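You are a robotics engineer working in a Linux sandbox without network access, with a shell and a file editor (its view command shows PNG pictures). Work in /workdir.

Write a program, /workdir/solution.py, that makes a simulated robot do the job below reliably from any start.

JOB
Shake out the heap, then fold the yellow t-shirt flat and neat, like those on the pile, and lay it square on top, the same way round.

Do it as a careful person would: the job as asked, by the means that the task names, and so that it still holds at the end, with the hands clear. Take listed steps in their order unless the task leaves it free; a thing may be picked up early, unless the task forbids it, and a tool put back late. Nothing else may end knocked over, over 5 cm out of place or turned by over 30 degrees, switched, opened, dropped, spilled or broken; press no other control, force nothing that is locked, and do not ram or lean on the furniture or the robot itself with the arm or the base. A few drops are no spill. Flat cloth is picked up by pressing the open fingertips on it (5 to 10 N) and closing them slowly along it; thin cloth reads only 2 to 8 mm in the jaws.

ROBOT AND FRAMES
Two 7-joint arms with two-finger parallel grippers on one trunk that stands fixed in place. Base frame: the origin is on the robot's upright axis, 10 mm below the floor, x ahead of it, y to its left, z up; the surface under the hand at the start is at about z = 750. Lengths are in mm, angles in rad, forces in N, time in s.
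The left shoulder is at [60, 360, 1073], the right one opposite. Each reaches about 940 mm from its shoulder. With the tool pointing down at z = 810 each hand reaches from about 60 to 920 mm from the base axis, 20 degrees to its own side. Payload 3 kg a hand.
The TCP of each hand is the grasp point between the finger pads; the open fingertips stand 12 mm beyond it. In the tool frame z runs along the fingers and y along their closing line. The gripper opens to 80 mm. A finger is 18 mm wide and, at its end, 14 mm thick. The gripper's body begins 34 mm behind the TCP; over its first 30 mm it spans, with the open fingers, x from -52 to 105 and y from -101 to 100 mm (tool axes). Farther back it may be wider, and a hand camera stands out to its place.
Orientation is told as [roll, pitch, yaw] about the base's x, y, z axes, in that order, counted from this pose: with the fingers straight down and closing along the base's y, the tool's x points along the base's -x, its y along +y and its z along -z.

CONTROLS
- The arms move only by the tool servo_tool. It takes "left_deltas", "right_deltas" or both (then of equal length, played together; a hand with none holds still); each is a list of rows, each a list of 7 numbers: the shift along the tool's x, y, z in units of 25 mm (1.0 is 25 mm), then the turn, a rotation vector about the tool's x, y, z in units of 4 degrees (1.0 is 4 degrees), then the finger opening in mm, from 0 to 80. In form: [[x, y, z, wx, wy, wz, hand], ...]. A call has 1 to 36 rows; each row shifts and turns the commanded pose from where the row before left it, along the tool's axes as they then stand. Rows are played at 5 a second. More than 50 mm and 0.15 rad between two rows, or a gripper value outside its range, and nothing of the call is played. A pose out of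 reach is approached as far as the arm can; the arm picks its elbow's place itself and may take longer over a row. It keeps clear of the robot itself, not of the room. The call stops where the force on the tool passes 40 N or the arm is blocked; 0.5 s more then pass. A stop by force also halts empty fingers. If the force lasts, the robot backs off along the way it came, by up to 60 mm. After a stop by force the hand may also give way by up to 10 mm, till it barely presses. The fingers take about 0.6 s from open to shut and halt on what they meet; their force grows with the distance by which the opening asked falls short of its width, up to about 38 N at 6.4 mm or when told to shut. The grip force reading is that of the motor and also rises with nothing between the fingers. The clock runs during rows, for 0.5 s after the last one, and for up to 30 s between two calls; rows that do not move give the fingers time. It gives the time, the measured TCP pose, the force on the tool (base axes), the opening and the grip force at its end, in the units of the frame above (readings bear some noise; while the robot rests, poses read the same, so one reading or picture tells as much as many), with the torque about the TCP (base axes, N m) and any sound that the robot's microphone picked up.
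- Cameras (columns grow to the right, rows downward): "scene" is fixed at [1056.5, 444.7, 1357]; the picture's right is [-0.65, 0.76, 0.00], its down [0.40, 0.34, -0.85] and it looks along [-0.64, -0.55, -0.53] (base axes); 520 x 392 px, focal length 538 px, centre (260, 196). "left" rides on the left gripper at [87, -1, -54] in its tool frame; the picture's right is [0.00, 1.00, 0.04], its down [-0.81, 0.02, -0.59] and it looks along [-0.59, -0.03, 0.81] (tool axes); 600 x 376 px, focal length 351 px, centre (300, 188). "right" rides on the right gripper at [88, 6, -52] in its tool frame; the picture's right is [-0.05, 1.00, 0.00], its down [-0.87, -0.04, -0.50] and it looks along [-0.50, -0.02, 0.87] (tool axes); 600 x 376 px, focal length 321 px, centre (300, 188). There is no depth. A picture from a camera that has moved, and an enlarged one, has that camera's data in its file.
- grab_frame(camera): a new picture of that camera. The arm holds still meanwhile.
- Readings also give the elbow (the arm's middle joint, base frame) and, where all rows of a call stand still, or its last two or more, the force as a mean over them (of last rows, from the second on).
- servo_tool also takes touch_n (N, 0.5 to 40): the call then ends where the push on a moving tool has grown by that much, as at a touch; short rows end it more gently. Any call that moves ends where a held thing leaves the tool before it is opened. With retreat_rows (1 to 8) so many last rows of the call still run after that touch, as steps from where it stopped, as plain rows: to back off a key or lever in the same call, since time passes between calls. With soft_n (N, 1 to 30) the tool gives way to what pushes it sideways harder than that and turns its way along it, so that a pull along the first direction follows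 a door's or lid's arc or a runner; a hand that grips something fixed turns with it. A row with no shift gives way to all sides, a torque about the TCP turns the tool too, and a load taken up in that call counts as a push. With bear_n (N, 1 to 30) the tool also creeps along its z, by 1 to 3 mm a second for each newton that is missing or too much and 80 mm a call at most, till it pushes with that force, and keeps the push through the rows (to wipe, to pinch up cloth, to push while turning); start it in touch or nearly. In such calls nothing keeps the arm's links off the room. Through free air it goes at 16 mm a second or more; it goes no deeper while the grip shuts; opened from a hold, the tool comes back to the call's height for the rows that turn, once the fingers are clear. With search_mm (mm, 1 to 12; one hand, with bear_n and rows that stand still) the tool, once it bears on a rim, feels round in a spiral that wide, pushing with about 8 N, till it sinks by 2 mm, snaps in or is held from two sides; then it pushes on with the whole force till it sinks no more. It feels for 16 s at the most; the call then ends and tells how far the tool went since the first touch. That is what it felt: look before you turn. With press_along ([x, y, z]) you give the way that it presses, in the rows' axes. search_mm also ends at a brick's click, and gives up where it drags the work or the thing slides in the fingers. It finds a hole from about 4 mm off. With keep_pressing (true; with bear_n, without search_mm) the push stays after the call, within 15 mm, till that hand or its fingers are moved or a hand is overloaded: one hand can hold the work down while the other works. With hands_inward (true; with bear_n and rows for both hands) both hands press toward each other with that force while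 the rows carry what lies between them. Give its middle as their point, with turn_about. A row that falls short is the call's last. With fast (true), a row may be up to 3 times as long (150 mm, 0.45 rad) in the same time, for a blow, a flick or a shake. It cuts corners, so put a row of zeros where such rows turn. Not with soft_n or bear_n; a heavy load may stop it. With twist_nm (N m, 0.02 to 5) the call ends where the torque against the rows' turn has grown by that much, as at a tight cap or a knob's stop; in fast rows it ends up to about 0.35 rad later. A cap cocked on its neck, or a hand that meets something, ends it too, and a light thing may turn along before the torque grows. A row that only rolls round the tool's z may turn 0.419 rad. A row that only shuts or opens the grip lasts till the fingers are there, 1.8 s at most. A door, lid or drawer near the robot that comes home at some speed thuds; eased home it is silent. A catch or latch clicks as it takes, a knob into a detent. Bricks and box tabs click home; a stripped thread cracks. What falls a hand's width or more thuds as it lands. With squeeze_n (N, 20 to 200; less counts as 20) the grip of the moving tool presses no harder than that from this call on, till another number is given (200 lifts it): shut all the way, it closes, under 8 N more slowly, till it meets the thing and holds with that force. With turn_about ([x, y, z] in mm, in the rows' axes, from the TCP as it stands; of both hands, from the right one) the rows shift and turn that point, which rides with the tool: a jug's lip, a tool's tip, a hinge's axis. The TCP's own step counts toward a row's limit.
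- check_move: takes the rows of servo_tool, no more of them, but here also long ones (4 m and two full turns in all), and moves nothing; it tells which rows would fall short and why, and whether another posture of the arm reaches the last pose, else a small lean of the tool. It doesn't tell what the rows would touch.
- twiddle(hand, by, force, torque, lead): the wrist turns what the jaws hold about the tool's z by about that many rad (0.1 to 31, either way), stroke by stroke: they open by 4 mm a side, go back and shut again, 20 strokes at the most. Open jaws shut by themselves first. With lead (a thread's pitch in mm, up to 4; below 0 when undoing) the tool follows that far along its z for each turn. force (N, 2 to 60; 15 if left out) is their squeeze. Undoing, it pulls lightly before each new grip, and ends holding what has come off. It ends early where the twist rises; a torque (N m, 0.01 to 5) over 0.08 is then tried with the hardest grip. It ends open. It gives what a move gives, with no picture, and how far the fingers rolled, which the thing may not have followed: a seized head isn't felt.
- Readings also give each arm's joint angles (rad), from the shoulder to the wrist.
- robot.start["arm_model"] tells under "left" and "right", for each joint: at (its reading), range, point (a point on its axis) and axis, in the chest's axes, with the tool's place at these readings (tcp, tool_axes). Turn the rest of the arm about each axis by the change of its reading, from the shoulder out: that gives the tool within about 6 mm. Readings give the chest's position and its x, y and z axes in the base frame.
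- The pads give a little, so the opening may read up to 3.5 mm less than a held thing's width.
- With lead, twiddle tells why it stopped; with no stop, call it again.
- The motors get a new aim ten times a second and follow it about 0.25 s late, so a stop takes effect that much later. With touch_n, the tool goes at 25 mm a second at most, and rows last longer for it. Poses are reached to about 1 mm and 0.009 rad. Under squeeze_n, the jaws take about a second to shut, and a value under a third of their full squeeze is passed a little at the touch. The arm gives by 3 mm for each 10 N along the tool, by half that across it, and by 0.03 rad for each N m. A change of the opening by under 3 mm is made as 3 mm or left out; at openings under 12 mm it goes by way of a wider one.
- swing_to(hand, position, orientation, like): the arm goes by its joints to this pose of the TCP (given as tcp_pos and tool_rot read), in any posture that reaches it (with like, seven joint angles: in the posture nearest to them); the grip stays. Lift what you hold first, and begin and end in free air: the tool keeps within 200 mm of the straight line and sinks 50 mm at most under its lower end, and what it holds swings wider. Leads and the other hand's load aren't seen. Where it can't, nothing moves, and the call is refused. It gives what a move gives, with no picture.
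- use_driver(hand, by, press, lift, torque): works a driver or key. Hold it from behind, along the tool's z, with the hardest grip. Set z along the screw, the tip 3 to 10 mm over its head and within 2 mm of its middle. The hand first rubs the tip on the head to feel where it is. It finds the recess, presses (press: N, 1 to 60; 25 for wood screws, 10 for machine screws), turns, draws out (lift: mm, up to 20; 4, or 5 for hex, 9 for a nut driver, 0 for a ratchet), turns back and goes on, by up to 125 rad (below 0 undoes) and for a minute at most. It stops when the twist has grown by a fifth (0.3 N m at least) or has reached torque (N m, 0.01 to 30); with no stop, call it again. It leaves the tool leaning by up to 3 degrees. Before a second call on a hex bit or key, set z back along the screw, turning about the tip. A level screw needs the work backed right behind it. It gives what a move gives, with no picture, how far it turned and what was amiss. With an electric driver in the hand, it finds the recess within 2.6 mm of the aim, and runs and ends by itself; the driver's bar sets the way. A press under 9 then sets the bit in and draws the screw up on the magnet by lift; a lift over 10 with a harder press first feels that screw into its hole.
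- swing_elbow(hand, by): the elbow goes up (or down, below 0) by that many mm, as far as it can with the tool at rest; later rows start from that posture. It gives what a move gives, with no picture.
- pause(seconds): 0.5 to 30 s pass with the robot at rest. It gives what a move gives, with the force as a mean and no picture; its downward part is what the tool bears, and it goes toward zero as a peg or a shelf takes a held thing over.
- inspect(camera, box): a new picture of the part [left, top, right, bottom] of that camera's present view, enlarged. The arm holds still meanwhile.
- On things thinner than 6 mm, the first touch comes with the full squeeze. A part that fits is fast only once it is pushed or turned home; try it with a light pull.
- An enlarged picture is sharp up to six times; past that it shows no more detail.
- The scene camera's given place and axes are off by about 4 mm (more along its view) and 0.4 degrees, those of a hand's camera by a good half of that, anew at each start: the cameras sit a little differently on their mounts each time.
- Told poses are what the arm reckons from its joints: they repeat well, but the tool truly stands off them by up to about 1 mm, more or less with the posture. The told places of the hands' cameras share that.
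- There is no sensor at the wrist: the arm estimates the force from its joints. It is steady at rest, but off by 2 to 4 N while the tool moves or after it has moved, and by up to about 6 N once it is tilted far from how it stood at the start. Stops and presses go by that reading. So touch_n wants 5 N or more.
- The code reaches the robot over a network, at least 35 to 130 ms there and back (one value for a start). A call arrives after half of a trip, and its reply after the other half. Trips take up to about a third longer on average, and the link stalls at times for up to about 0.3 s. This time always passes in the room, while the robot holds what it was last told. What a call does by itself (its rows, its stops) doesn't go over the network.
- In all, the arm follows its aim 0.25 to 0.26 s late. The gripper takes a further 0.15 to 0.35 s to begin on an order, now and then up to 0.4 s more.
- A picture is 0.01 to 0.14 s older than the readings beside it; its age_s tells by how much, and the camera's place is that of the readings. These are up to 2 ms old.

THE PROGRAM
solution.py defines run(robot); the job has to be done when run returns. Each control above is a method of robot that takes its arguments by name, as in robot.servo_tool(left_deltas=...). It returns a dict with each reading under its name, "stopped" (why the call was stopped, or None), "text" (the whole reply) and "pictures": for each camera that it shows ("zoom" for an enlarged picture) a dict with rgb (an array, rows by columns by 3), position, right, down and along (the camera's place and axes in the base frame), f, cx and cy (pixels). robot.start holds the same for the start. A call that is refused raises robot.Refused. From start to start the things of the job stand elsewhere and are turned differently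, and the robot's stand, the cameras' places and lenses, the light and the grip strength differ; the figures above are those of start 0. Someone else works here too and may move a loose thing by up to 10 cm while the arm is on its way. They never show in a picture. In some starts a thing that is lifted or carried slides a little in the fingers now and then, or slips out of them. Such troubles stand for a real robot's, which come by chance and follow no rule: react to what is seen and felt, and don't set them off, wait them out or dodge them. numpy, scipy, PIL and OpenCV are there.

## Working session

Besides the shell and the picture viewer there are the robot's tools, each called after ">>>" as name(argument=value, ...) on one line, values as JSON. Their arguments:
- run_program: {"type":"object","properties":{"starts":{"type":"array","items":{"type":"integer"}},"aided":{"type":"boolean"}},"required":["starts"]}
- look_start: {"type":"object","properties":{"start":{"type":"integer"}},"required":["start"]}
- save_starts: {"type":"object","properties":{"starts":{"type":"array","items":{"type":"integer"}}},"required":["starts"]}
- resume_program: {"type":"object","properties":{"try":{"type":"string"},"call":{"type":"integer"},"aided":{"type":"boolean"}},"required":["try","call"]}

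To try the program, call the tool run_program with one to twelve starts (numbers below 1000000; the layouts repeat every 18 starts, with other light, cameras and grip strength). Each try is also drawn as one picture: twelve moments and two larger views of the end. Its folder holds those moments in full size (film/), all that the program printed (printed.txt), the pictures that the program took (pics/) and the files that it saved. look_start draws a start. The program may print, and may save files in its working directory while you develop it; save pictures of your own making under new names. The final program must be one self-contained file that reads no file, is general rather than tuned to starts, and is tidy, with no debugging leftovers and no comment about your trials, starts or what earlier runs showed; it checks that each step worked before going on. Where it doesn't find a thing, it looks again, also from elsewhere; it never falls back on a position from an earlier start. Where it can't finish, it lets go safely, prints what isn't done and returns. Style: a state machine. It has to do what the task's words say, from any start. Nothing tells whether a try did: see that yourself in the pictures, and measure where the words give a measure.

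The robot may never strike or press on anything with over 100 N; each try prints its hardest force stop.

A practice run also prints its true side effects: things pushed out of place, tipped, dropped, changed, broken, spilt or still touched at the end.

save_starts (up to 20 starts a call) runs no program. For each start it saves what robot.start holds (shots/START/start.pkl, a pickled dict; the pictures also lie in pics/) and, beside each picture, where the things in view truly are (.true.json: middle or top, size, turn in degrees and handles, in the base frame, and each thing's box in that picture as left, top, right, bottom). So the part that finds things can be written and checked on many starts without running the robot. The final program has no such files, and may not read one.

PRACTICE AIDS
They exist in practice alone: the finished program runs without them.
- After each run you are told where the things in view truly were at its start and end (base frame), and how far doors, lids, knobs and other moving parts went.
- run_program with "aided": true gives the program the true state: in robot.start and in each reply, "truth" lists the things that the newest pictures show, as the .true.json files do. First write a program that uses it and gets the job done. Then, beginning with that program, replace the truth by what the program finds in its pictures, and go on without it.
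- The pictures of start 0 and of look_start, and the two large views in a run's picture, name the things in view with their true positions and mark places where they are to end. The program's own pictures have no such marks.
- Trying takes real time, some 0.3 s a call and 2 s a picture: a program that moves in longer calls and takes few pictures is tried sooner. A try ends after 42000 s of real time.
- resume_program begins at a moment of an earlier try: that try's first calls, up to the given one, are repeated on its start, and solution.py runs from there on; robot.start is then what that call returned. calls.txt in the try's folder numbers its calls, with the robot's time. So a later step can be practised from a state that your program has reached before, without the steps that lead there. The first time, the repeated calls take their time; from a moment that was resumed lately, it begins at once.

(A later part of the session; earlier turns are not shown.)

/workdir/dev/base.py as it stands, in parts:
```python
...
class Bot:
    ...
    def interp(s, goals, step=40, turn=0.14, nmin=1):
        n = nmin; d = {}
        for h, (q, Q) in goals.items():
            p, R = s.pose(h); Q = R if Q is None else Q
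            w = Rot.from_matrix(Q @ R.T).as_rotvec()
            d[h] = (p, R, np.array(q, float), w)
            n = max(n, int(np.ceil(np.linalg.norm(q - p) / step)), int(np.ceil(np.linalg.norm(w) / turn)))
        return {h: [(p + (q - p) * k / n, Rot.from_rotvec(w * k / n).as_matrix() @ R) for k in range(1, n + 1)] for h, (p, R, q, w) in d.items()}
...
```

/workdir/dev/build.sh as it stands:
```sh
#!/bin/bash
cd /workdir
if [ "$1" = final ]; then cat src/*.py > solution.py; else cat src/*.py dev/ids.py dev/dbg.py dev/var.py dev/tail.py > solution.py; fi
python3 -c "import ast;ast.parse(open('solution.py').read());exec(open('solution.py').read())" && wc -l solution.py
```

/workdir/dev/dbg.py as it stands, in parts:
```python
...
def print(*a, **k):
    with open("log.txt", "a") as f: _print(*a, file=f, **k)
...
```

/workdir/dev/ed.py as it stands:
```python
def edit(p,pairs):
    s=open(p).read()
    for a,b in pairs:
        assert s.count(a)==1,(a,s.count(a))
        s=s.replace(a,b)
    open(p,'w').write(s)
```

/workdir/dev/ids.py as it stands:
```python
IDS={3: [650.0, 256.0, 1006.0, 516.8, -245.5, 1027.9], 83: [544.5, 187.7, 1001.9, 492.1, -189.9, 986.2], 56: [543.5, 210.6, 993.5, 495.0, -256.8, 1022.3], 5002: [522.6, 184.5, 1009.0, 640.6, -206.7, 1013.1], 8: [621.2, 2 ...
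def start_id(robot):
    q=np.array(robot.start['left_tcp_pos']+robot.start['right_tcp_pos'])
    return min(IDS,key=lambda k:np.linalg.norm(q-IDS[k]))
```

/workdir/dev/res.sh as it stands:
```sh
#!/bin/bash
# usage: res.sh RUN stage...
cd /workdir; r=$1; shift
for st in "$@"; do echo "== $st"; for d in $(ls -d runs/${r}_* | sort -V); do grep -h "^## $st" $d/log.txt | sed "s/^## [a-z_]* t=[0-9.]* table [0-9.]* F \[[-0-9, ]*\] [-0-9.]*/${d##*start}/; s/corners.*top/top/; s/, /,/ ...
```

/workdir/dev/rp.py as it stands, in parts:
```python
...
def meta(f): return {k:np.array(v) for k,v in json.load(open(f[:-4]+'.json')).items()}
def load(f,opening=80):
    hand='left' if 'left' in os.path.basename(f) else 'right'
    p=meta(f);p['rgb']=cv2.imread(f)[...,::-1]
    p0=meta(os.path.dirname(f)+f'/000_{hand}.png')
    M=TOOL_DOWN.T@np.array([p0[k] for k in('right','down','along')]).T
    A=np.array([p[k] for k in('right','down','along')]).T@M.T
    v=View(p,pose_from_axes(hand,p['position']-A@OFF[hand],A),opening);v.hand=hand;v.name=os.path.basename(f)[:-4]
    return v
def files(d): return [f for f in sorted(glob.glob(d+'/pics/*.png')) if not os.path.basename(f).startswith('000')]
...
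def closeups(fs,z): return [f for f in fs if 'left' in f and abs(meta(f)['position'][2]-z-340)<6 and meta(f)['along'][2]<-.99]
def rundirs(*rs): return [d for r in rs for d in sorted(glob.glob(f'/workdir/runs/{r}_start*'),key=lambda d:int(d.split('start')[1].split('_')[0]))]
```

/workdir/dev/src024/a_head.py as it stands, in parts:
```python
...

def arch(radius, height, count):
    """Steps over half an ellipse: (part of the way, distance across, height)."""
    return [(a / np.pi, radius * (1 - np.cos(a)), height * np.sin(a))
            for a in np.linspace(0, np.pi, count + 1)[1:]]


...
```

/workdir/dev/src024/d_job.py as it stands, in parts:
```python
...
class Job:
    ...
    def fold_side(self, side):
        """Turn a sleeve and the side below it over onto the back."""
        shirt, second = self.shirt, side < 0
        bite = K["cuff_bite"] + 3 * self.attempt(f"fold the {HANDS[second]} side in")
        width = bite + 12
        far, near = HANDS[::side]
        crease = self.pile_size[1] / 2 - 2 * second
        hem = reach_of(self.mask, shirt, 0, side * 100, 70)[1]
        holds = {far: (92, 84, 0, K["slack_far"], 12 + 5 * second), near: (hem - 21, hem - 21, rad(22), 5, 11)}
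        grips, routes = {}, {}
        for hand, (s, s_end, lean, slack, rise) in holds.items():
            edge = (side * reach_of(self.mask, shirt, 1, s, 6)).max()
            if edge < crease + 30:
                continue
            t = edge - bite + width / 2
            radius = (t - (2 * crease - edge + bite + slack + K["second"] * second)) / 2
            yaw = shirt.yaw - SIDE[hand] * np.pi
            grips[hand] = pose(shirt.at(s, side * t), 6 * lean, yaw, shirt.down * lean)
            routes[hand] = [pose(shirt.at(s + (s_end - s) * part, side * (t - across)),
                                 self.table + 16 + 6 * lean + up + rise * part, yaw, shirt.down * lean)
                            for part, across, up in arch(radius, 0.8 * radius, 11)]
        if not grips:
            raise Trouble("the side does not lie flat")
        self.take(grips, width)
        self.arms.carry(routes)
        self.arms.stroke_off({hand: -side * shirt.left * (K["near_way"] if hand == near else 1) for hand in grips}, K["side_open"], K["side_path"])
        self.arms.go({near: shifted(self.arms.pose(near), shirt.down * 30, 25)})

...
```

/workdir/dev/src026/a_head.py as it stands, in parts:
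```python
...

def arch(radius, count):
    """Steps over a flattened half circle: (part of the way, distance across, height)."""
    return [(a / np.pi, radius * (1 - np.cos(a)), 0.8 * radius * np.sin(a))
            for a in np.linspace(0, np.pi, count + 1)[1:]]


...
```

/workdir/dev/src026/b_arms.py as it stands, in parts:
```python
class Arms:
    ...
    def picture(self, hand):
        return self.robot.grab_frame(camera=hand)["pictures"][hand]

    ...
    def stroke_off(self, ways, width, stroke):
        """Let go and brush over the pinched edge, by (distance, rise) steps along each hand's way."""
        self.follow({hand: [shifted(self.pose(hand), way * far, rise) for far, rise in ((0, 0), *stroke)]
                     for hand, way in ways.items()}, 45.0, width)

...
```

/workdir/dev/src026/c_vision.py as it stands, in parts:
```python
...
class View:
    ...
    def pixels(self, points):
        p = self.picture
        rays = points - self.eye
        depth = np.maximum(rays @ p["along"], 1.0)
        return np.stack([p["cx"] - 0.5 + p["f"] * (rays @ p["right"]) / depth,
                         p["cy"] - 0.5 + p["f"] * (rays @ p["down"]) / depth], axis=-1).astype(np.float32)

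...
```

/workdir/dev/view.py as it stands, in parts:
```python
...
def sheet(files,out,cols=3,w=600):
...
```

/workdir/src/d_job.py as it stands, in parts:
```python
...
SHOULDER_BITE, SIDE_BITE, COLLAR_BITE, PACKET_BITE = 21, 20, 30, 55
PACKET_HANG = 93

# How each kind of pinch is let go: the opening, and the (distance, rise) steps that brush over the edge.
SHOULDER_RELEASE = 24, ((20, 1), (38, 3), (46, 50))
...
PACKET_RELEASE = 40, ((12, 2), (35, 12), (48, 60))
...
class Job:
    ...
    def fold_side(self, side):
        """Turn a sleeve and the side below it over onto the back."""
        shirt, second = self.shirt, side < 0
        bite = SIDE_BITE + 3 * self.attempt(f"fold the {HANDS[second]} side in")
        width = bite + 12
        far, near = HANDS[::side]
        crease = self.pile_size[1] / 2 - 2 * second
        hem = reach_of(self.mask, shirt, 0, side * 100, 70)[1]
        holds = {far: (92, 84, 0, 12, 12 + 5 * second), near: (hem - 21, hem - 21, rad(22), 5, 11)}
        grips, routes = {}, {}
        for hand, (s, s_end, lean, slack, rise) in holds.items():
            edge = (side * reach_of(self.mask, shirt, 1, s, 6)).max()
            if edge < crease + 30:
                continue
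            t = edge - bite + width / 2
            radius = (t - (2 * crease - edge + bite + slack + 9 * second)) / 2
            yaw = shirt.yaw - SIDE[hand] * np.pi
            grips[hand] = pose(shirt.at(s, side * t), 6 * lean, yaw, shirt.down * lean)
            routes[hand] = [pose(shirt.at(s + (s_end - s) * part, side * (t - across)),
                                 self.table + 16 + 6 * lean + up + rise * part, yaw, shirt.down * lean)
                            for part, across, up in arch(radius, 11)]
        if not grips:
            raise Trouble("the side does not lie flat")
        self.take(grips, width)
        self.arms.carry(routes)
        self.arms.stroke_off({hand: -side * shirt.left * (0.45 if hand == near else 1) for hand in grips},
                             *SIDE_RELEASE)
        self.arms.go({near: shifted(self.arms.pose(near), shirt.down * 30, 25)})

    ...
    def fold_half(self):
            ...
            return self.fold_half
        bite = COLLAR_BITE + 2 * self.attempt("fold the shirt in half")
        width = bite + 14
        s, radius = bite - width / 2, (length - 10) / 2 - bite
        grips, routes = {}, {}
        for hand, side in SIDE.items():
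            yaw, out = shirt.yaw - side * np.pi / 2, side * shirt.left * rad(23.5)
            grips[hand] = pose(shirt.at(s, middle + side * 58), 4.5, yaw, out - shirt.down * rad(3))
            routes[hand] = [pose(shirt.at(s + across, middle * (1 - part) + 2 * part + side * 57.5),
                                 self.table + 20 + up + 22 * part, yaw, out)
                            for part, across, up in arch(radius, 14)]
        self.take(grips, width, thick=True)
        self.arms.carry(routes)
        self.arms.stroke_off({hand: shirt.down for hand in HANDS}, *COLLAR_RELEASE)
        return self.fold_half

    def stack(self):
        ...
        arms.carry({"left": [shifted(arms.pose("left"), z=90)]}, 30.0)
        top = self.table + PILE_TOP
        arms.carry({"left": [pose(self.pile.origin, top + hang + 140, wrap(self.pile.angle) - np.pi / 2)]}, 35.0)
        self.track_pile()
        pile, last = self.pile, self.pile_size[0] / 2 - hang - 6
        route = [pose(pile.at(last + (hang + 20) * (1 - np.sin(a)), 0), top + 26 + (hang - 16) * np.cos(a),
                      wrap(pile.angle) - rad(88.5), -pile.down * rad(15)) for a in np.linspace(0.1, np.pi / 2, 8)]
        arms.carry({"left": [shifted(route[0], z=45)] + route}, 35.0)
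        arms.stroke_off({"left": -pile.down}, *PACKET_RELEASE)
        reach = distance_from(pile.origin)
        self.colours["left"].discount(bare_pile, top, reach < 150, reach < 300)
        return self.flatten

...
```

View /workdir/pics/sheet.png

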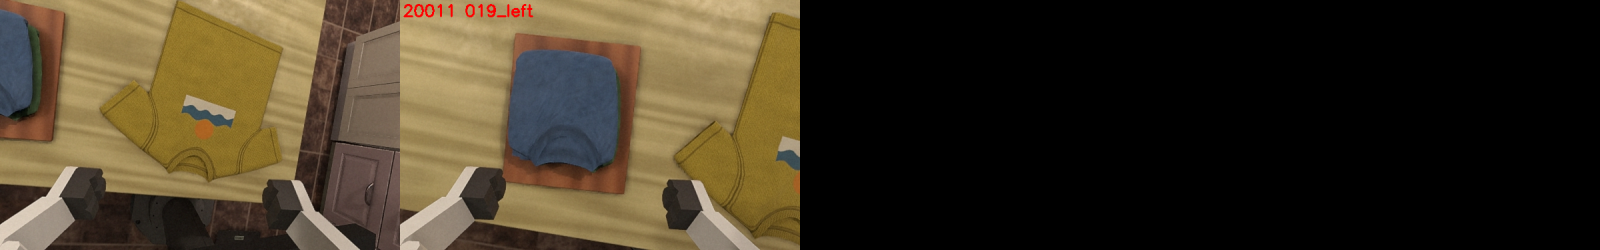

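>>> run_program(starts=[0,2,16,3,4,8,101,12,6,10,17,9], aided=true)

```text
start 0: the program ran to its end; ended at 317 s after 210 calls; force stops 0; side effects: none; picture: runs/026_start0/film.png
truly, at the start (base frame, mm): yellow t-shirt middle [601.0, 2.0, 752.0], its own corners (two of the hem, then the upper outer ends) [[742.0, -176.0, 752.0], [812.0, 84.0, 754.0], [571.0, 226.0, 753.0], [462.0, -177.0, 753.0]], the middle of its top edge [446.0, 44.0, 752.0], 100% lying open; folded blue t-shirt middle [628.0, 384.0, 787.0]; folded green t-shirt middle [621.0, 388.0, 767.0]; linen board middle [622.0, 388.0, 754.0], turned 13.0 degrees
truly, at the end (base frame, mm): yellow t-shirt middle [631.0, 378.0, 818.0], its own corners (two of the hem, then the upper outer ends) [[578.0, 314.0, 800.0], [684.0, 350.0, 808.0], [605.0, 415.0, 809.0], [640.0, 406.0, 795.0]], the middle of its top edge [635.0, 413.0, 801.0], 24% lying open
TROUBLE fold_half stopped in row 2 (left hand): the arm was blocked (arm near the other arm); the commanded pose is no
TROUBLE fold_half stopped in row 1 (left hand): the arm was blocked (arm near the other arm); the commanded pose is no
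TROUBLE fold_half stopped in row 1 (left hand): the arm was blocked (arm near the other arm); the commanded pose is no
TROUBLE fold_half the left hand fell short by 80 mm
TROUBLE stack the left hand fell short by 61 mm
TROUBLE stack the pile cannot be made out
TROUBLE stack the pile cannot be made out
TROUBLE stack the pile cannot be made out
TROUBLE stack 4 tries to carry the shirt to the pile failed
TROUBLE stack 4 tries to carry the shirt to the pile failed
wall 2798

start 2: the program ran to its end; ended at 227 s after 141 calls; force stops 0; side effects: none; picture: runs/026_start2/film.png
truly, at the start (base frame, mm): yellow t-shirt middle [678.0, 6.0, 750.0], its own corners (two of the hem, then the upper outer ends) [[892.0, -68.0, 750.0], [811.0, 189.0, 752.0], [531.0, 179.0, 751.0], [657.0, -219.0, 751.0]], the middle of its top edge [524.0, -42.0, 749.0], 100% lying open; folded blue t-shirt middle [619.0, 399.0, 784.0]; folded green t-shirt middle [619.0, 390.0, 765.0]; linen board middle [619.0, 391.0, 752.0], turned 132.0 degrees
truly, at the end (base frame, mm): yellow t-shirt middle [530.0, -6.0, 745.0], its own corners (two of the hem, then the upper outer ends) [[428.0, -39.0, 661.0], [407.0, 27.0, 676.0], [614.0, -41.0, 759.0], [521.0, 11.0, 766.0]], the middle of its top edge [679.0, -2.0, 749.0], 39% lying open
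TROUBLE fold_right the left hand fell short by 39 mm
TROUBLE stack the shirt is not folded like those on the pile
TROUBLE stack the shirt is not folded like those on the pile
TROUBLE stack the shirt is not folded like those on the pile
TROUBLE stack 4 tries to carry the shirt to the pile failed
TROUBLE stack 4 tries to carry the shirt to the pile failed
TROUBLE stack 4 tries to carry the shirt to the pile failed
wall 1937

start 16: the program ran to its end; ended at 233 s after 133 calls; force stops 0; side effects: none; picture: runs/026_start16/film.png
truly, at the start (base frame, mm): yellow t-shirt middle [564.0, 2.0, 740.0], its own corners (two of the hem, then the upper outer ends) [[765.0, -102.0, 740.0], [722.0, 164.0, 742.0], [444.0, 194.0, 741.0], [511.0, -219.0, 741.0]], the middle of its top edge [405.0, -24.0, 739.0], 100% lying open; folded blue t-shirt middle [530.0, 425.0, 774.0]; folded green t-shirt middle [522.0, 420.0, 755.0]; linen board middle [523.0, 421.0, 742.0], turned 72.0 degrees
truly, at the end (base frame, mm): yellow t-shirt middle [551.0, 409.0, 789.0], its own corners (two of the hem, then the upper outer ends) [[461.0, 406.0, 797.0], [469.0, 430.0, 788.0], [529.0, 392.0, 798.0], [559.0, 453.0, 790.0]], the middle of its top edge [485.0, 443.0, 802.0], 27% lying open; folded blue t-shirt middle [530.0, 424.0, 770.0]; folded green t-shirt middle [523.0, 420.0, 754.0]; linen board middle [523.0, 421.0, 742.0], turned 72.0 degrees
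wall 2673

start 3: the program ran to its end; ended at 225 s after 133 calls; force stops 0; side effects: none; picture: runs/026_start3/film.png
truly, at the start (base frame, mm): yellow t-shirt middle [556.0, 27.0, 734.0], its own corners (two of the hem, then the upper outer ends) [[769.0, -51.0, 734.0], [692.0, 207.0, 736.0], [413.0, 203.0, 735.0], [531.0, -198.0, 735.0]], the middle of its top edge [402.0, -19.0, 733.0], 100% lying open; linen board middle [503.0, 395.0, 736.0], turned 119.0 degrees
truly, at the end (base frame, mm): yellow t-shirt middle [521.0, 415.0, 783.0], its own corners (two of the hem, then the upper outer ends) [[462.0, 343.0, 787.0], [437.0, 398.0, 788.0], [535.0, 405.0, 787.0], [499.0, 426.0, 775.0]], the middle of its top edge [459.0, 387.0, 794.0], 25% lying open; folded blue t-shirt middle [505.0, 403.0, 764.0]; folded green t-shirt middle [504.0, 394.0, 748.0]; linen board middle [503.0, 395.0, 736.0], turned 119.0 degrees
wall 2622

start 4: the program ran to its end; ended at 315 s after 188 calls; force stops 0; side effects: none; picture: runs/026_start4/film.png
truly, at the start (base frame, mm): yellow t-shirt middle [632.0, 6.0, 739.0], its own corners (two of the hem, then the upper outer ends) [[850.0, -57.0, 739.0], [756.0, 196.0, 741.0], [477.0, 172.0, 740.0], [622.0, -220.0, 740.0]], the middle of its top edge [481.0, -49.0, 738.0], 100% lying open; folded blue t-shirt middle [488.0, 354.0, 773.0]; folded green t-shirt middle [485.0, 346.0, 754.0]; linen board middle [485.0, 347.0, 741.0], turned 108.0 degrees
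truly, at the end (base frame, mm): yellow t-shirt middle [493.0, 355.0, 789.0], its own corners (two of the hem, then the upper outer ends) [[467.0, 316.0, 782.0], [439.0, 379.0, 785.0], [458.0, 321.0, 797.0], [518.0, 378.0, 787.0]], the middle of its top edge [467.0, 362.0, 781.0], 24% lying open; folded blue t-shirt middle [488.0, 354.0, 769.0]; folded green t-shirt middle [485.0, 346.0, 753.0]; linen board middle [485.0, 347.0, 741.0], turned 108.0 degrees
TROUBLE fold_half the left hand fell short by 134 mm
TROUBLE fold_half stopped in row 1 (left hand): the arm was blocked (arm near the other arm); the commanded pose is no
wall 3423

start 8: the program ran to its end; ended at 192 s after 126 calls; force stops 0; side effects: none; picture: runs/026_start8/film.png
truly, at the start (base frame, mm): yellow t-shirt middle [662.0, 51.0, 750.0], its own corners (two of the hem, then the upper outer ends) [[864.0, -52.0, 749.0], [820.0, 213.0, 752.0], [543.0, 241.0, 755.0], [611.0, -170.0, 751.0]], the middle of its top edge [504.0, 24.0, 749.0], 100% lying open; folded blue t-shirt middle [582.0, 400.0, 784.0]; folded green t-shirt middle [583.0, 391.0, 765.0]; linen board middle [582.0, 392.0, 751.0], turned 134.0 degrees
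truly, at the end (base frame, mm): yellow t-shirt middle [491.0, 21.0, 766.0], its own corners (two of the hem, then the upper outer ends) [[462.0, -9.0, 788.0], [452.0, 49.0, 802.0], [493.0, -20.0, 767.0], [484.0, 45.0, 761.0]], the middle of its top edge [453.0, 40.0, 810.0], 20% lying open
TROUBLE stack the shirt is not folded like those on the pile
TROUBLE stack the shirt is not folded like those on the pile
TROUBLE stack the shirt is not folded like those on the pile
TROUBLE stack the shirt is not folded like those on the pile
TROUBLE stack 4 tries to carry the shirt to the pile failed
TROUBLE stack 4 tries to carry the shirt to the pile failed
wall 1339

start 101: the program ran to its end; ended at 224 s after 139 calls; force stops 0; side effects: none; picture: runs/026_start101/film.png
truly, at the start (base frame, mm): yellow t-shirt middle [512.0, -13.0, 745.0], its own corners (two of the hem, then the upper outer ends) [[683.0, -161.0, 745.0], [704.0, 107.0, 748.0], [441.0, 202.0, 746.0], [408.0, -214.0, 746.0]], the middle of its top edge [352.0, 0.0, 745.0], 100% lying open; folded blue t-shirt middle [501.0, 416.0, 780.0]; folded green t-shirt middle [494.0, 411.0, 761.0]; linen board middle [495.0, 412.0, 747.0], turned 80.0 degrees
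truly, at the end (base frame, mm): yellow t-shirt middle [549.0, 397.0, 792.0], its own corners (two of the hem, then the upper outer ends) [[464.0, 417.0, 808.0], [479.0, 454.0, 804.0], [552.0, 367.0, 797.0], [562.0, 431.0, 796.0]], the middle of its top edge [485.0, 421.0, 795.0], 25% lying open; folded blue t-shirt middle [502.0, 416.0, 776.0]; folded green t-shirt middle [494.0, 411.0, 760.0]; linen board middle [495.0, 412.0, 747.0], turned 80.0 degrees
wall 2360

start 12: the program ran to its end; ended at 218 s after 128 calls; force stops 0; side effects: none; picture: runs/026_start12/film.png
truly, at the start (base frame, mm): yellow t-shirt middle [576.0, 35.0, 737.0], its own corners (two of the hem, then the upper outer ends) [[758.0, -99.0, 737.0], [758.0, 170.0, 739.0], [488.0, 244.0, 737.0], [489.0, -174.0, 738.0]], the middle of its top edge [415.0, 34.0, 736.0], 100% lying open; folded blue t-shirt middle [579.0, 411.0, 771.0]; folded green t-shirt middle [574.0, 405.0, 752.0]; linen board middle [574.0, 405.0, 738.0], turned 90.0 degrees
truly, at the end (base frame, mm): yellow t-shirt middle [558.0, 413.0, 783.0], its own corners (two of the hem, then the upper outer ends) [[480.0, 381.0, 782.0], [474.0, 437.0, 779.0], [537.0, 367.0, 785.0], [534.0, 451.0, 780.0]], the middle of its top edge [479.0, 411.0, 785.0], 27% lying open; folded blue t-shirt middle [579.0, 411.0, 766.0]; folded green t-shirt middle [573.0, 405.0, 750.0]; linen board middle [574.0, 405.0, 738.0], turned 90.0 degrees
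TROUBLE fold_right the left hand does not hold the cloth
wall 2517

start 6: the program ran to its end; ended at 276 s after 169 calls; force stops 0; side effects: none; picture: runs/026_start6/film.png
truly, at the start (base frame, mm): yellow t-shirt middle [688.0, 3.0, 752.0], its own corners (two of the hem, then the upper outer ends) [[861.0, -142.0, 752.0], [877.0, 126.0, 755.0], [612.0, 217.0, 753.0], [588.0, -201.0, 753.0]], the middle of its top edge [527.0, 12.0, 752.0], 100% lying open; folded blue t-shirt middle [646.0, 403.0, 787.0]; folded green t-shirt middle [638.0, 400.0, 767.0]; linen board middle [639.0, 401.0, 754.0], turned 58.0 degrees
truly, at the end (base frame, mm): yellow t-shirt middle [633.0, 413.0, 799.0], its own corners (two of the hem, then the upper outer ends) [[551.0, 437.0, 799.0], [588.0, 484.0, 799.0], [593.0, 396.0, 800.0], [632.0, 462.0, 796.0]], the middle of its top edge [575.0, 463.0, 807.0], 28% lying open; folded blue t-shirt middle [646.0, 403.0, 781.0]; linen board middle [639.0, 401.0, 754.0], turned 58.0 degrees
TROUBLE stack the left hand fell short by 59 mm
TROUBLE stack the left hand fell short by 39 mm
TROUBLE stack the left hand fell short by 19 mm
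wall 2892

start 10: the program ran to its end; ended at 263 s after 158 calls; force stops 1, the hardest at 52 N; side effects: none; picture: runs/026_start10/film.png
truly, at the start (base frame, mm): yellow t-shirt middle [596.0, 22.0, 738.0], its own corners (two of the hem, then the upper outer ends) [[774.0, -118.0, 737.0], [782.0, 151.0, 740.0], [515.0, 234.0, 738.0], [502.0, -184.0, 739.0]], the middle of its top edge [435.0, 27.0, 737.0], 100% lying open; folded blue t-shirt middle [632.0, 469.0, 772.0]; folded green t-shirt middle [625.0, 465.0, 753.0]; linen board middle [625.0, 466.0, 739.0], turned 64.0 degrees
truly, at the end (base frame, mm): yellow t-shirt middle [620.0, 473.0, 782.0], its own corners (two of the hem, then the upper outer ends) [[539.0, 495.0, 791.0], [568.0, 536.0, 783.0], [608.0, 467.0, 782.0], [609.0, 523.0, 779.0]], the middle of its top edge [589.0, 496.0, 801.0], 27% lying open; folded blue t-shirt middle [632.0, 469.0, 764.0]; folded green t-shirt middle [625.0, 466.0, 750.0]; linen board middle [625.0, 466.0, 739.0], turned 64.0 degrees
TROUBLE fold_half stopped in row 4 (left hand): the force on the tool passed its limit at 52 N (the readings are from 
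TROUBLE stack the left hand fell short by 50 mm
wall 2990

start 17: the program ran to its end; ended at 190 s after 116 calls; force stops 0; side effects: none; picture: runs/026_start17/film.png
truly, at the start (base frame, mm): yellow t-shirt middle [485.0, 33.0, 741.0], its own corners (two of the hem, then the upper outer ends) [[665.0, -104.0, 741.0], [669.0, 165.0, 743.0], [400.0, 244.0, 742.0], [394.0, -174.0, 742.0]], the middle of its top edge [324.0, 36.0, 740.0], 100% lying open; folded blue t-shirt middle [500.0, 427.0, 775.0]; folded green t-shirt middle [501.0, 418.0, 756.0]; linen board middle [500.0, 419.0, 743.0], turned 136.0 degrees
truly, at the end (base frame, mm): yellow t-shirt middle [488.0, 420.0, 789.0], its own corners (two of the hem, then the upper outer ends) [[454.0, 332.0, 797.0], [416.0, 370.0, 793.0], [497.0, 378.0, 790.0], [443.0, 413.0, 786.0]], the middle of its top edge [449.0, 400.0, 806.0], 28% lying open; folded blue t-shirt middle [500.0, 427.0, 771.0]; folded green t-shirt middle [501.0, 419.0, 755.0]; linen board middle [500.0, 419.0, 743.0], turned 136.0 degrees
wall 2464

start 9: the program ran to its end; ended at 218 s after 139 calls; force stops 0; side effects: none; picture: runs/026_start9/film.png
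truly, at the start (base frame, mm): yellow t-shirt middle [660.0, 36.0, 737.0], its own corners (two of the hem, then the upper outer ends) [[841.0, -101.0, 737.0], [844.0, 168.0, 739.0], [575.0, 246.0, 738.0], [570.0, -172.0, 738.0]], the middle of its top edge [499.0, 38.0, 737.0], 100% lying open; folded blue t-shirt middle [565.0, 433.0, 772.0]; folded green t-shirt middle [564.0, 424.0, 752.0]; linen board middle [563.0, 425.0, 739.0], turned 126.0 degrees
truly, at the end (base frame, mm): yellow t-shirt middle [552.0, 422.0, 784.0], its own corners (two of the hem, then the upper outer ends) [[524.0, 337.0, 785.0], [461.0, 415.0, 784.0], [547.0, 378.0, 786.0], [509.0, 434.0, 776.0]], the middle of its top edge [522.0, 407.0, 791.0], 24% lying open; folded blue t-shirt middle [564.0, 433.0, 766.0]; folded green t-shirt middle [564.0, 425.0, 750.0]; linen board middle [563.0, 425.0, 739.0], turned 126.0 degrees
TROUBLE stack the left hand fell short by 61 mm
wall 2734
```

```bash
cd /workdir && cp dev/var.py dev/var026.py && echo 'VARIANTS={"all":dict()}' > dev/var.py && dev/build.sh final && python3 - <<'E'
import sys;sys.path.insert(0,'dev')
from rp import *
ims=[]
for d in rundirs('026'):
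    fs=files(d);z=meta(fs[2])['position'][2]-450
    pk=[f for f in closeups(fs,z) if meta(f)['position'][1]<200]
    for f in (pk[0] if pk else fs[-1],fs[-1]):
        im=cv2.imread(f)[10:350,130:470].copy();cv2.putText(im,d.split('start')[1],(4,24),0,.8,(255,0,0),2);ims.append(im)
sheet(ims,'pics/sheet.png',8,220)
E
```

```text
1003 solution.py
```

View /workdir/pics/sheet.png

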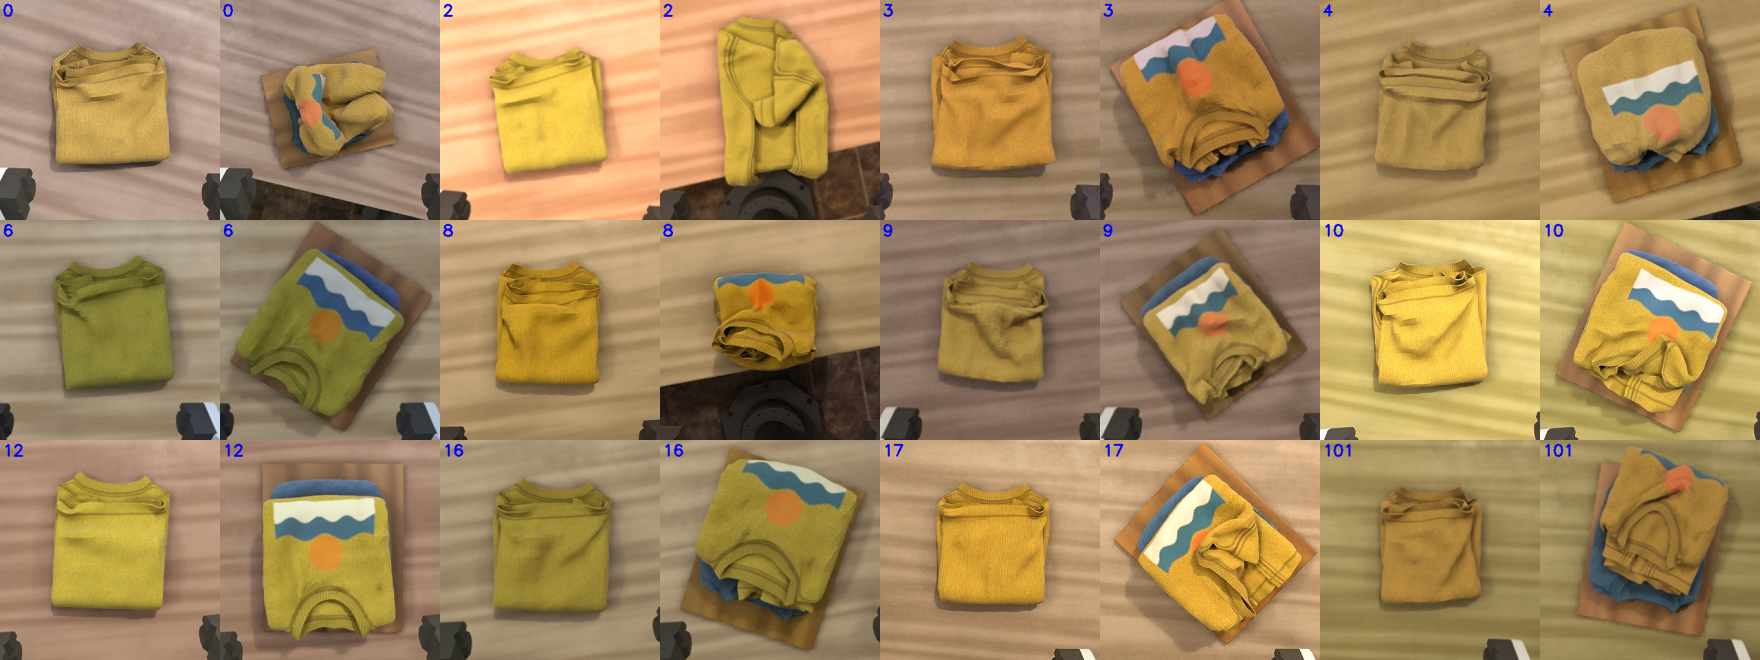

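```bash
cd /workdir && grep -n "TROUBLE stack the left" -B14 -A6 runs/026_start0/log.txt | grep -v NOTE | cut -c1-260 | head -30; echo; grep -n "TROUBLE fold_right" -B4 runs/026_start12/log.txt | grep -v NOTE | cut -c1-260;  echo; grep -n "TROUBLE fold_right" -B4 runs/026_start2/log.txt | cut -c1-330
```

```text
162-[147] stack/_hem/hem_dangles/side_view/view grab_frame t=None r3 
164-## hem False
168-[152] stack/track_pile/side_view/view grab_frame t=None r2 
172:!! TROUBLE stack the left hand fell short by 61 mm
173-## stack t=257.4 table 750.2 F [627, 384] 283.5 | neck [-31, 16, 54] own [[55, -63, 50], [43, 47, 59], [-41, -13, 61], [-21, 18, 49]] corners [[88, 44, 59], [-70, 66, 64], [-61, -68, 60], [97, -46, 62]] top 105 open 0.24
178-[160] stack/see_cloth/survey/view grab_frame t=None r1 

51-[47] fold_right/fold_side/take/reach_for/confirm_cloth/view grab_frame t=None r1 
52-[48] fold_right/fold_side/take/reach_for/confirm_cloth/view grab_frame t=None r1 
53-[49] fold_right/fold_side/take/reach_for/set_down  t=78.0 r19 | l [444, -119, 751] Fz4 o32.0 g0 q0.5,0.8,0.4,1.9,-1.4,0.6,-1.2 | r [665, -206, 749] Fz1 o32.6 g0 q0.3,0.7,-0.1,1.9,0.1,0.5,-2.9 
54-[50] fold_right/fold_side/take/pinch/press/bear  t=80.0 r32 | l [445, -119, 751] Fz8 o0.0 g18 q0.5,0.8,0.4,1.9,-1.4,0.6,-1.2 | r [666, -205, 748] Fz8 o2.0 g24 q0.3,0.8,-0.1,1.9,0.1,0.5,-2.9 
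55:!! TROUBLE fold_right the left hand does not hold the cloth

54-[50] fold_right/fold_side/take/pinch/press/bear  t=71.3 r31 | l [495, -111, 765] Fz8 o2.1 g45 q0.6,0.7,0.2,1.9,-1.1,0.5,-1.3 | r [723, -168, 762] Fz7 o1.8 g45 q0.5,0.9,-0.3,1.6,0.3,0.7,-3.2 
55-[51] fold_right/fold_side/carry  t=74.1 r49 | l [488, -38, 775] Fz-0 o2.1 g45 q0.6,0.6,0.2,2.1,-1.2,0.4,-1.3 | r [710, 51, 777] Fz1 o1.8 g45 q0.7,1.1,-0.3,1.1,0.3,1.0,-2.8 
56-[52] fold_right/fold_side/stroke_off  t=77.7 r45 | l [486, -22, 824] Fz-2 o26.1 g0 q1.5,0.6,-0.7,2.3,0.2,0.2,-2.3 | r [706, 87, 826] Fz-1 o25.8 g0 q0.7,1.1,-0.2,0.9,0.2,1.1,-2.7 
57-[53] fold_right/fold_side  t=78.5 r1 | l [486, -22, 824] Fz-1 o26.1 g0 q1.5,0.6,-0.7,2.3,0.2,0.2,-2.3 NOTE left hand out of reach, approached as far as the arm can: row 1 (row 1: the arm would meet the other arm; short by 39.0 mm and 0.0 rad)
58:!! TROUBLE fold_right the left hand fell short by 39 mm
```

```bash
cd /workdir && sed -n 149,176p runs/026_start0/log.txt | sed 's/ | r \[[^N]*/ /' | cut -c1-290
```

```text
[135] stack/see_pile/close_up/view grab_frame t=None r1 
[136] stack/_see_packet/see_packet/close_up/park_right  t=224.4 r1 NOTE stops so far: 3
[137] stack/_see_packet/see_packet/close_up  t=226.5 r2 | l [362, -8, 996] Fz3 o79.8 g0 q-0.1,-0.5,1.1,2.7,-0.2,0.3,-2.0 NOTE stops so far: 3
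[138] stack/_see_packet/see_packet/close_up/view grab_frame t=None r1 
## packet t=226.5 table 750.2 F [409, -5] 360.4 rect [0, 0] 0.0 size [174, 159] over 4 | neck [-54, 15, 2] own [[16, -46, 8], [-2, 30, 9], [-49, -14, 5], [-15, 12, 1]] corners [[61, -82, 8], [81, 72, 8], [-93, 68, -28], [-85, -62, 11]] top 48 open 0.3
[139] stack  t=228.5 r2 | l [368, 114, 1000] Fz1 o79.8 g0 q-0.1,-0.5,0.8,2.6,0.4,0.9,-1.2 NOTE stops so far: 3
[140] stack/take_packet/reach_for/enter  t=230.8 r2 | l [362, -4, 828] Fz3 o79.8 g0 q-1.3,-0.4,2.3,2.5,0.4,0.3,-0.9 NOTE stops so far: 3
[141] stack/take_packet/reach_for/confirm_cloth/view grab_frame t=None r1 
[142] stack/take_packet/reach_for/set_down  t=232.1 r9 | l [363, -5, 775] Fz3 o79.8 g0 q-1.6,-0.5,2.6,2.5,0.6,0.2,-1.1 NOTE stops so far: 3
[143] stack/take_packet  t=233.6 r31 | l [378, -5, 775] Fz1 o51.8 g0 q-1.6,-0.5,2.6,2.4,0.6,0.2,-1.1 NOTE stops so far: 3
[144] stack/take_packet/press/bear  t=238.5 r136 | l [379, -6, 768] Fz9 o9.8 g38 q-1.6,-0.5,2.7,2.4,0.6,0.1,-1.1 NOTE stops so far: 3
[145] stack/carry  t=240.3 r61 | l [454, -6, 877] Fz1 o9.7 g37 q-1.6,-0.4,2.4,2.2,0.5,0.7,-1.1 NOTE stops so far: 3
[146] stack/_hem/hem_dangles/side_view  t=241.2 r31 NOTE stops so far: 3
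[147] stack/_hem/hem_dangles/side_view/view grab_frame t=None r3 
[148] stack/_hem/hem_dangles/side_view/park_right  t=242.5 r37 NOTE stops so far: 3
## hem False
[149] stack/carry  t=243.7 r37 | l [453, -4, 967] Fz-0 o9.7 g36 q-1.5,-0.2,2.2,2.2,0.2,0.8,-0.9 NOTE stops so far: 3
[150] stack/carry  t=246.8 r103 | l [626, 385, 1044] Fz-0 o9.6 g36 q-2.0,-0.2,1.9,2.0,0.3,1.1,-3.1 NOTE stops so far: 3
[151] stack/track_pile/side_view  t=249.5 r77 NOTE stops so far: 3
[152] stack/track_pile/side_view/view grab_frame t=None r2 
[153] stack/track_pile/side_view/park_right  t=252.3 r70 NOTE stops so far: 3
[154] stack/carry  t=255.8 r121 | l [619, 416, 820] Fz2 o9.6 g36 q-2.8,-0.5,2.7,2.1,0.8,0.7,-3.6 NOTE stops so far: 3
[155] stack/stroke_off  t=257.4 r33 | l [615, 435, 827] Fz1 o39.6 g1 q-2.8,-0.5,2.7,2.1,0.8,0.7,-3.6 NOTE left hand out of reach, approached as far as the arm can: row 3 (row 3: joint 1, 7 at its end (1 is at the shoulder); short by 17.0 mm and 0.017 rad) stops so far: 3
!! TROUBLE stack the left hand fell short by 61 mm
## stack t=257.4 table 750.2 F [627, 384] 283.5 | neck [-31, 16, 54] own [[55, -63, 50], [43, 47, 59], [-41, -13, 61], [-21, 18, 49]] corners [[88, 44, 59], [-70, 66, 64], [-61, -68, 60], [97, -46, 62]] top 105 open 0.24
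[156] put_back/stroke_off  t=258.9 r25 | l [616, 445, 896] Fz0 o49.6 g0 q-2.6,-0.4,2.4,2.1,0.8,0.8,-3.6 NOTE stops so far: 3
[157] stack/see_cloth/survey/part  t=259.7 r13 | l [616, 445, 921] Fz1 o49.6 g0 q-2.6,-0.4,2.3,2.1,0.7,0.9,-3.6 NOTE stops so far: 3
[158] stack/see_cloth/survey/unwind swing_to t=264.8 r4 | l [520, 330, 1050] Fz2 o49.6 g0 q0.1,-0.2,-0.0,2.4,-0.0,1.0,-1.5 NOTE stops so far: 3
```

```bash
cd /workdir && dev/res.sh 023 fold_right | sed 's/edges.*|//' | cut -c1-120; python3 - <<'E'
import sys;sys.path.insert(0,'dev')
from rp import *
ims=[]
for d in rundirs('025'):
    fs=files(d);z=meta(fs[2])['position'][2]-450
    pk=[f for f in closeups(fs,z) if meta(f)['position'][1]<200]
    sv=[f for f in fs[:fs.index(pk[0])] if 'right' in f and abs(meta(f)['position'][2]-z-450)<8]
    v=load(sv[-2]);g=np.arange(860,400,-1.);h=np.arange(135,-135,-1.)
    P=np.dstack([*np.meshgrid(g,h,indexing='ij'),np.full((len(g),len(h)),z+8)])
    im=cv2.remap(np.ascontiguousarray(v.picture['rgb'][...,::-1]),v.pixels(P),None,1);cv2.putText(im,d.split('start')[1],(4,20),0,.7,(255,0,0),2);ims.append(im)
sheet(ims,'pics/sheet.png',6,250)
E
```

```text
== fold_right
1  neck 4,-9,0 own 320,-52,18 324,12,18 64,-31,10 76,18,31 top 34
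2  neck 1,-15,5 own 328,-52,21 325,18,16 61,-46,9 65,18,14 top 31
3  neck 2,-7,1 own 325,-49,17 323,16,15 82,-37,18 61,2,21 top 34
4  neck 0,-15,1 own 327,-55,11 323,12,14 77,-28,7 78,26,24 top 26
6  neck 3,-11,3 own 330,-46,15 332,5,15 80,-44,20 68,20,24 top 28
7  neck 0,-15,2 own 329,-48,11 329,10,12 72,-28,15 64,12,18 top 33
8  neck 0,-6,2 own 321,-53,18 315,23,17 76,-51,17 73,4,17 top 35
9  neck 1,-15,2 own 324,-54,16 326,28,15 65,-22,12 65,12,21 top 35
10  neck 1,-10,1 own 323,-53,20 322,15,15 73,-36,12 66,23,10 top 29
11  neck 1,-15,2 own 323,-48,22 325,12,18 63,-47,11 67,22,18 top 37
17  neck 2,-11,1 own 323,-53,15 320,19,22 59,-52,7 65,21,12 top 40
101  neck 3,-2,3 own 326,-55,11 318,11,20 85,-40,16 61,12,20 top 31
```

View /workdir/pics/sheet.png

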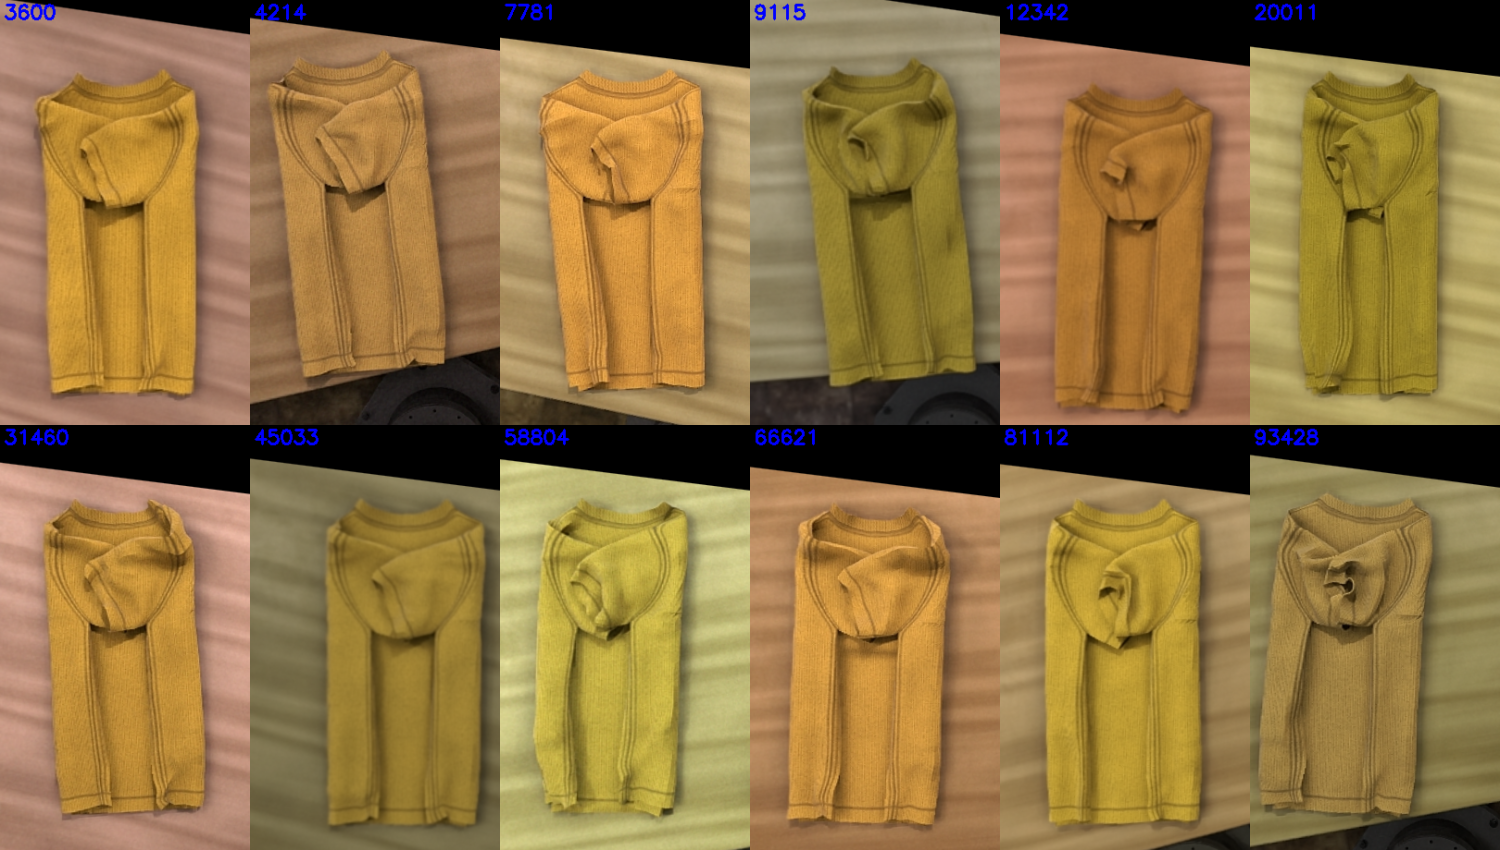

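```bash
cd /workdir && cat dev/mkids.py; cut -c1-300 dev/ids.py | head -5; cat runs/025_start3600/pics/000_scene.json
```

```text
import pickle,glob
m={}
for f in glob.glob('shots/*/start.pkl'):
    d=pickle.load(open(f,'rb'));m[int(f.split('/')[1])]=d['left_tcp_pos']+d['right_tcp_pos']
open('dev/ids.py','w').write(f"IDS={m}\ndef start_id(robot):\n    q=np.array(robot.start['left_tcp_pos']+robot.start['right_tcp_pos'])\n    return min(IDS,key=lambda k:np.linalg.norm(q-IDS[k]))\n")
IDS={3: [650.0, 256.0, 1006.0, 516.8, -245.5, 1027.9], 83: [544.5, 187.7, 1001.9, 492.1, -189.9, 986.2], 56: [543.5, 210.6, 993.5, 495.0, -256.8, 1022.3], 5002: [522.6, 184.5, 1009.0, 640.6, -206.7, 1013.1], 8: [621.2, 214.2, 987.5, 623.7, -313.8, 1008.1], 5: [595.4, 280.1, 1050.8, 589.2, -285.5, 99
def start_id(robot):
    q=np.array(robot.start['left_tcp_pos']+robot.start['right_tcp_pos'])
    return min(IDS,key=lambda k:np.linalg.norm(q-IDS[k]))
{"position": [1083.8, 166.6, 1390.6], "right": [-0.193, 0.9812, 0.0], "down": [0.5985, 0.1177, -0.7924], "along": [-0.7775, -0.1529, -0.61], "f": 501.5, "cx": 260.0, "cy": 196.0, "age_s": 0.047}
```

```bash
cd /workdir && cat > dev/mkids.py <<'E'
import json,glob
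m={}
for f in glob.glob('shots/*/pics/000_scene.json')+glob.glob('runs/*_start*/pics/000_scene.json'):
    n=f.split('/')[1].split('start')[-1]
    if n.isdigit(): m[int(n)]=json.load(open(f))['position']
open('dev/ids.py','w').write(f"IDS={m}\ndef start_id(robot):\n    q=np.array(robot.start['pictures']['scene']['position'])\n    k=min(IDS,key=lambda k:np.linalg.norm(q-IDS[k]))\n    return k if np.linalg.norm(q-IDS[k])<1 else -1\n")
print(len(m))
E
python3 dev/mkids.py; python3 - <<'E'
import sys;sys.path.insert(0,'dev')
from ed import edit
edit('src/a_head.py',[('''def arch(radius, count):
    """Steps over a flattened half circle: (part of the way, distance across, height)."""
    return [(a / np.pi, radius * (1 - np.cos(a)), 0.8 * radius * np.sin(a))''','''def arch(radius, height, count):
    """Steps over half an ellipse: (part of the way, distance across, height)."""
    return [(a / np.pi, radius * (1 - np.cos(a)), height * np.sin(a))''')])
edit('src/d_job.py',[('arch(radius, 11)','arch(radius, 0.8 * radius, 11)'),('arch(radius, 14)','arch(radius, TALL * radius, 14)'),
('middle * (1 - part) + 2 * part + side * 57.5','np.interp(part, (0, 0.3, 0.6, 0.93), (middle, middle, SWAY, 2)) + side * 57.5'),
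('PACKET_HANG = 93\n','PACKET_HANG = 93\nTALL, SWAY = 0.8, 0\n'),
('''        arms.stroke_off({"left": -pile.down}, *PACKET_RELEASE)
''','''        with suppress(Trouble):
            arms.stroke_off({"left": -pile.down}, *PACKET_RELEASE)
''')])
E
cat > dev/var.py <<'E'
A=dict(TALL=1.05);B=dict(TALL=0.95,SWAY=42)
VARIANTS={"all":dict(),2:A,10:A,4:A,3600:A,81112:A,7:A, 8:B,17:B,58804:B,66621:B,0:B,16:B}
E
dev/build.sh; python3 dev/mock2.py 0 2>&1 | tail -12 | cut -c1-150
```

```text
51
1116 solution.py
## smooth t=37.6 table 750.0 F [781, 0] 180.0 offplace [0, 0] -0.0 
## fold_left t=49.8 table 750.0 F [781, 0] 180.0 edges [[-123, 60], [-207, 76], [-134, 76], [-134, 76], [-134, 76]] 
## fold_right t=62.0 table 750.0 F [781, 0] 180.0 edges [[-60, 60], [-77, 76], [-77, 76], [-77, 76], [-77, 76]] 
## fold_half t=74.5 table 750.0 F [780, 0] 180.0 
## packet t=79.7 table 750.0 F [516, 0] 360.0 rect [0, 0] 0.0 size [168, 153] over 0 
## hem True
## stack t=95.3 table 750.0 F [626, 383] 283.3 
## packet t=103.3 table 750.0 F [516, 0] 360.0 rect [0, 0] 0.0 size [168, 153] over 0 
## hem True
## stack t=131.3 table 750.0 F [626, 383] 283.4 
## check t=163.5 table 750.0 F [626, 383] 283.4 rect [0, 0] 0.2 size [170, 156] over 0 
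wall 3
```

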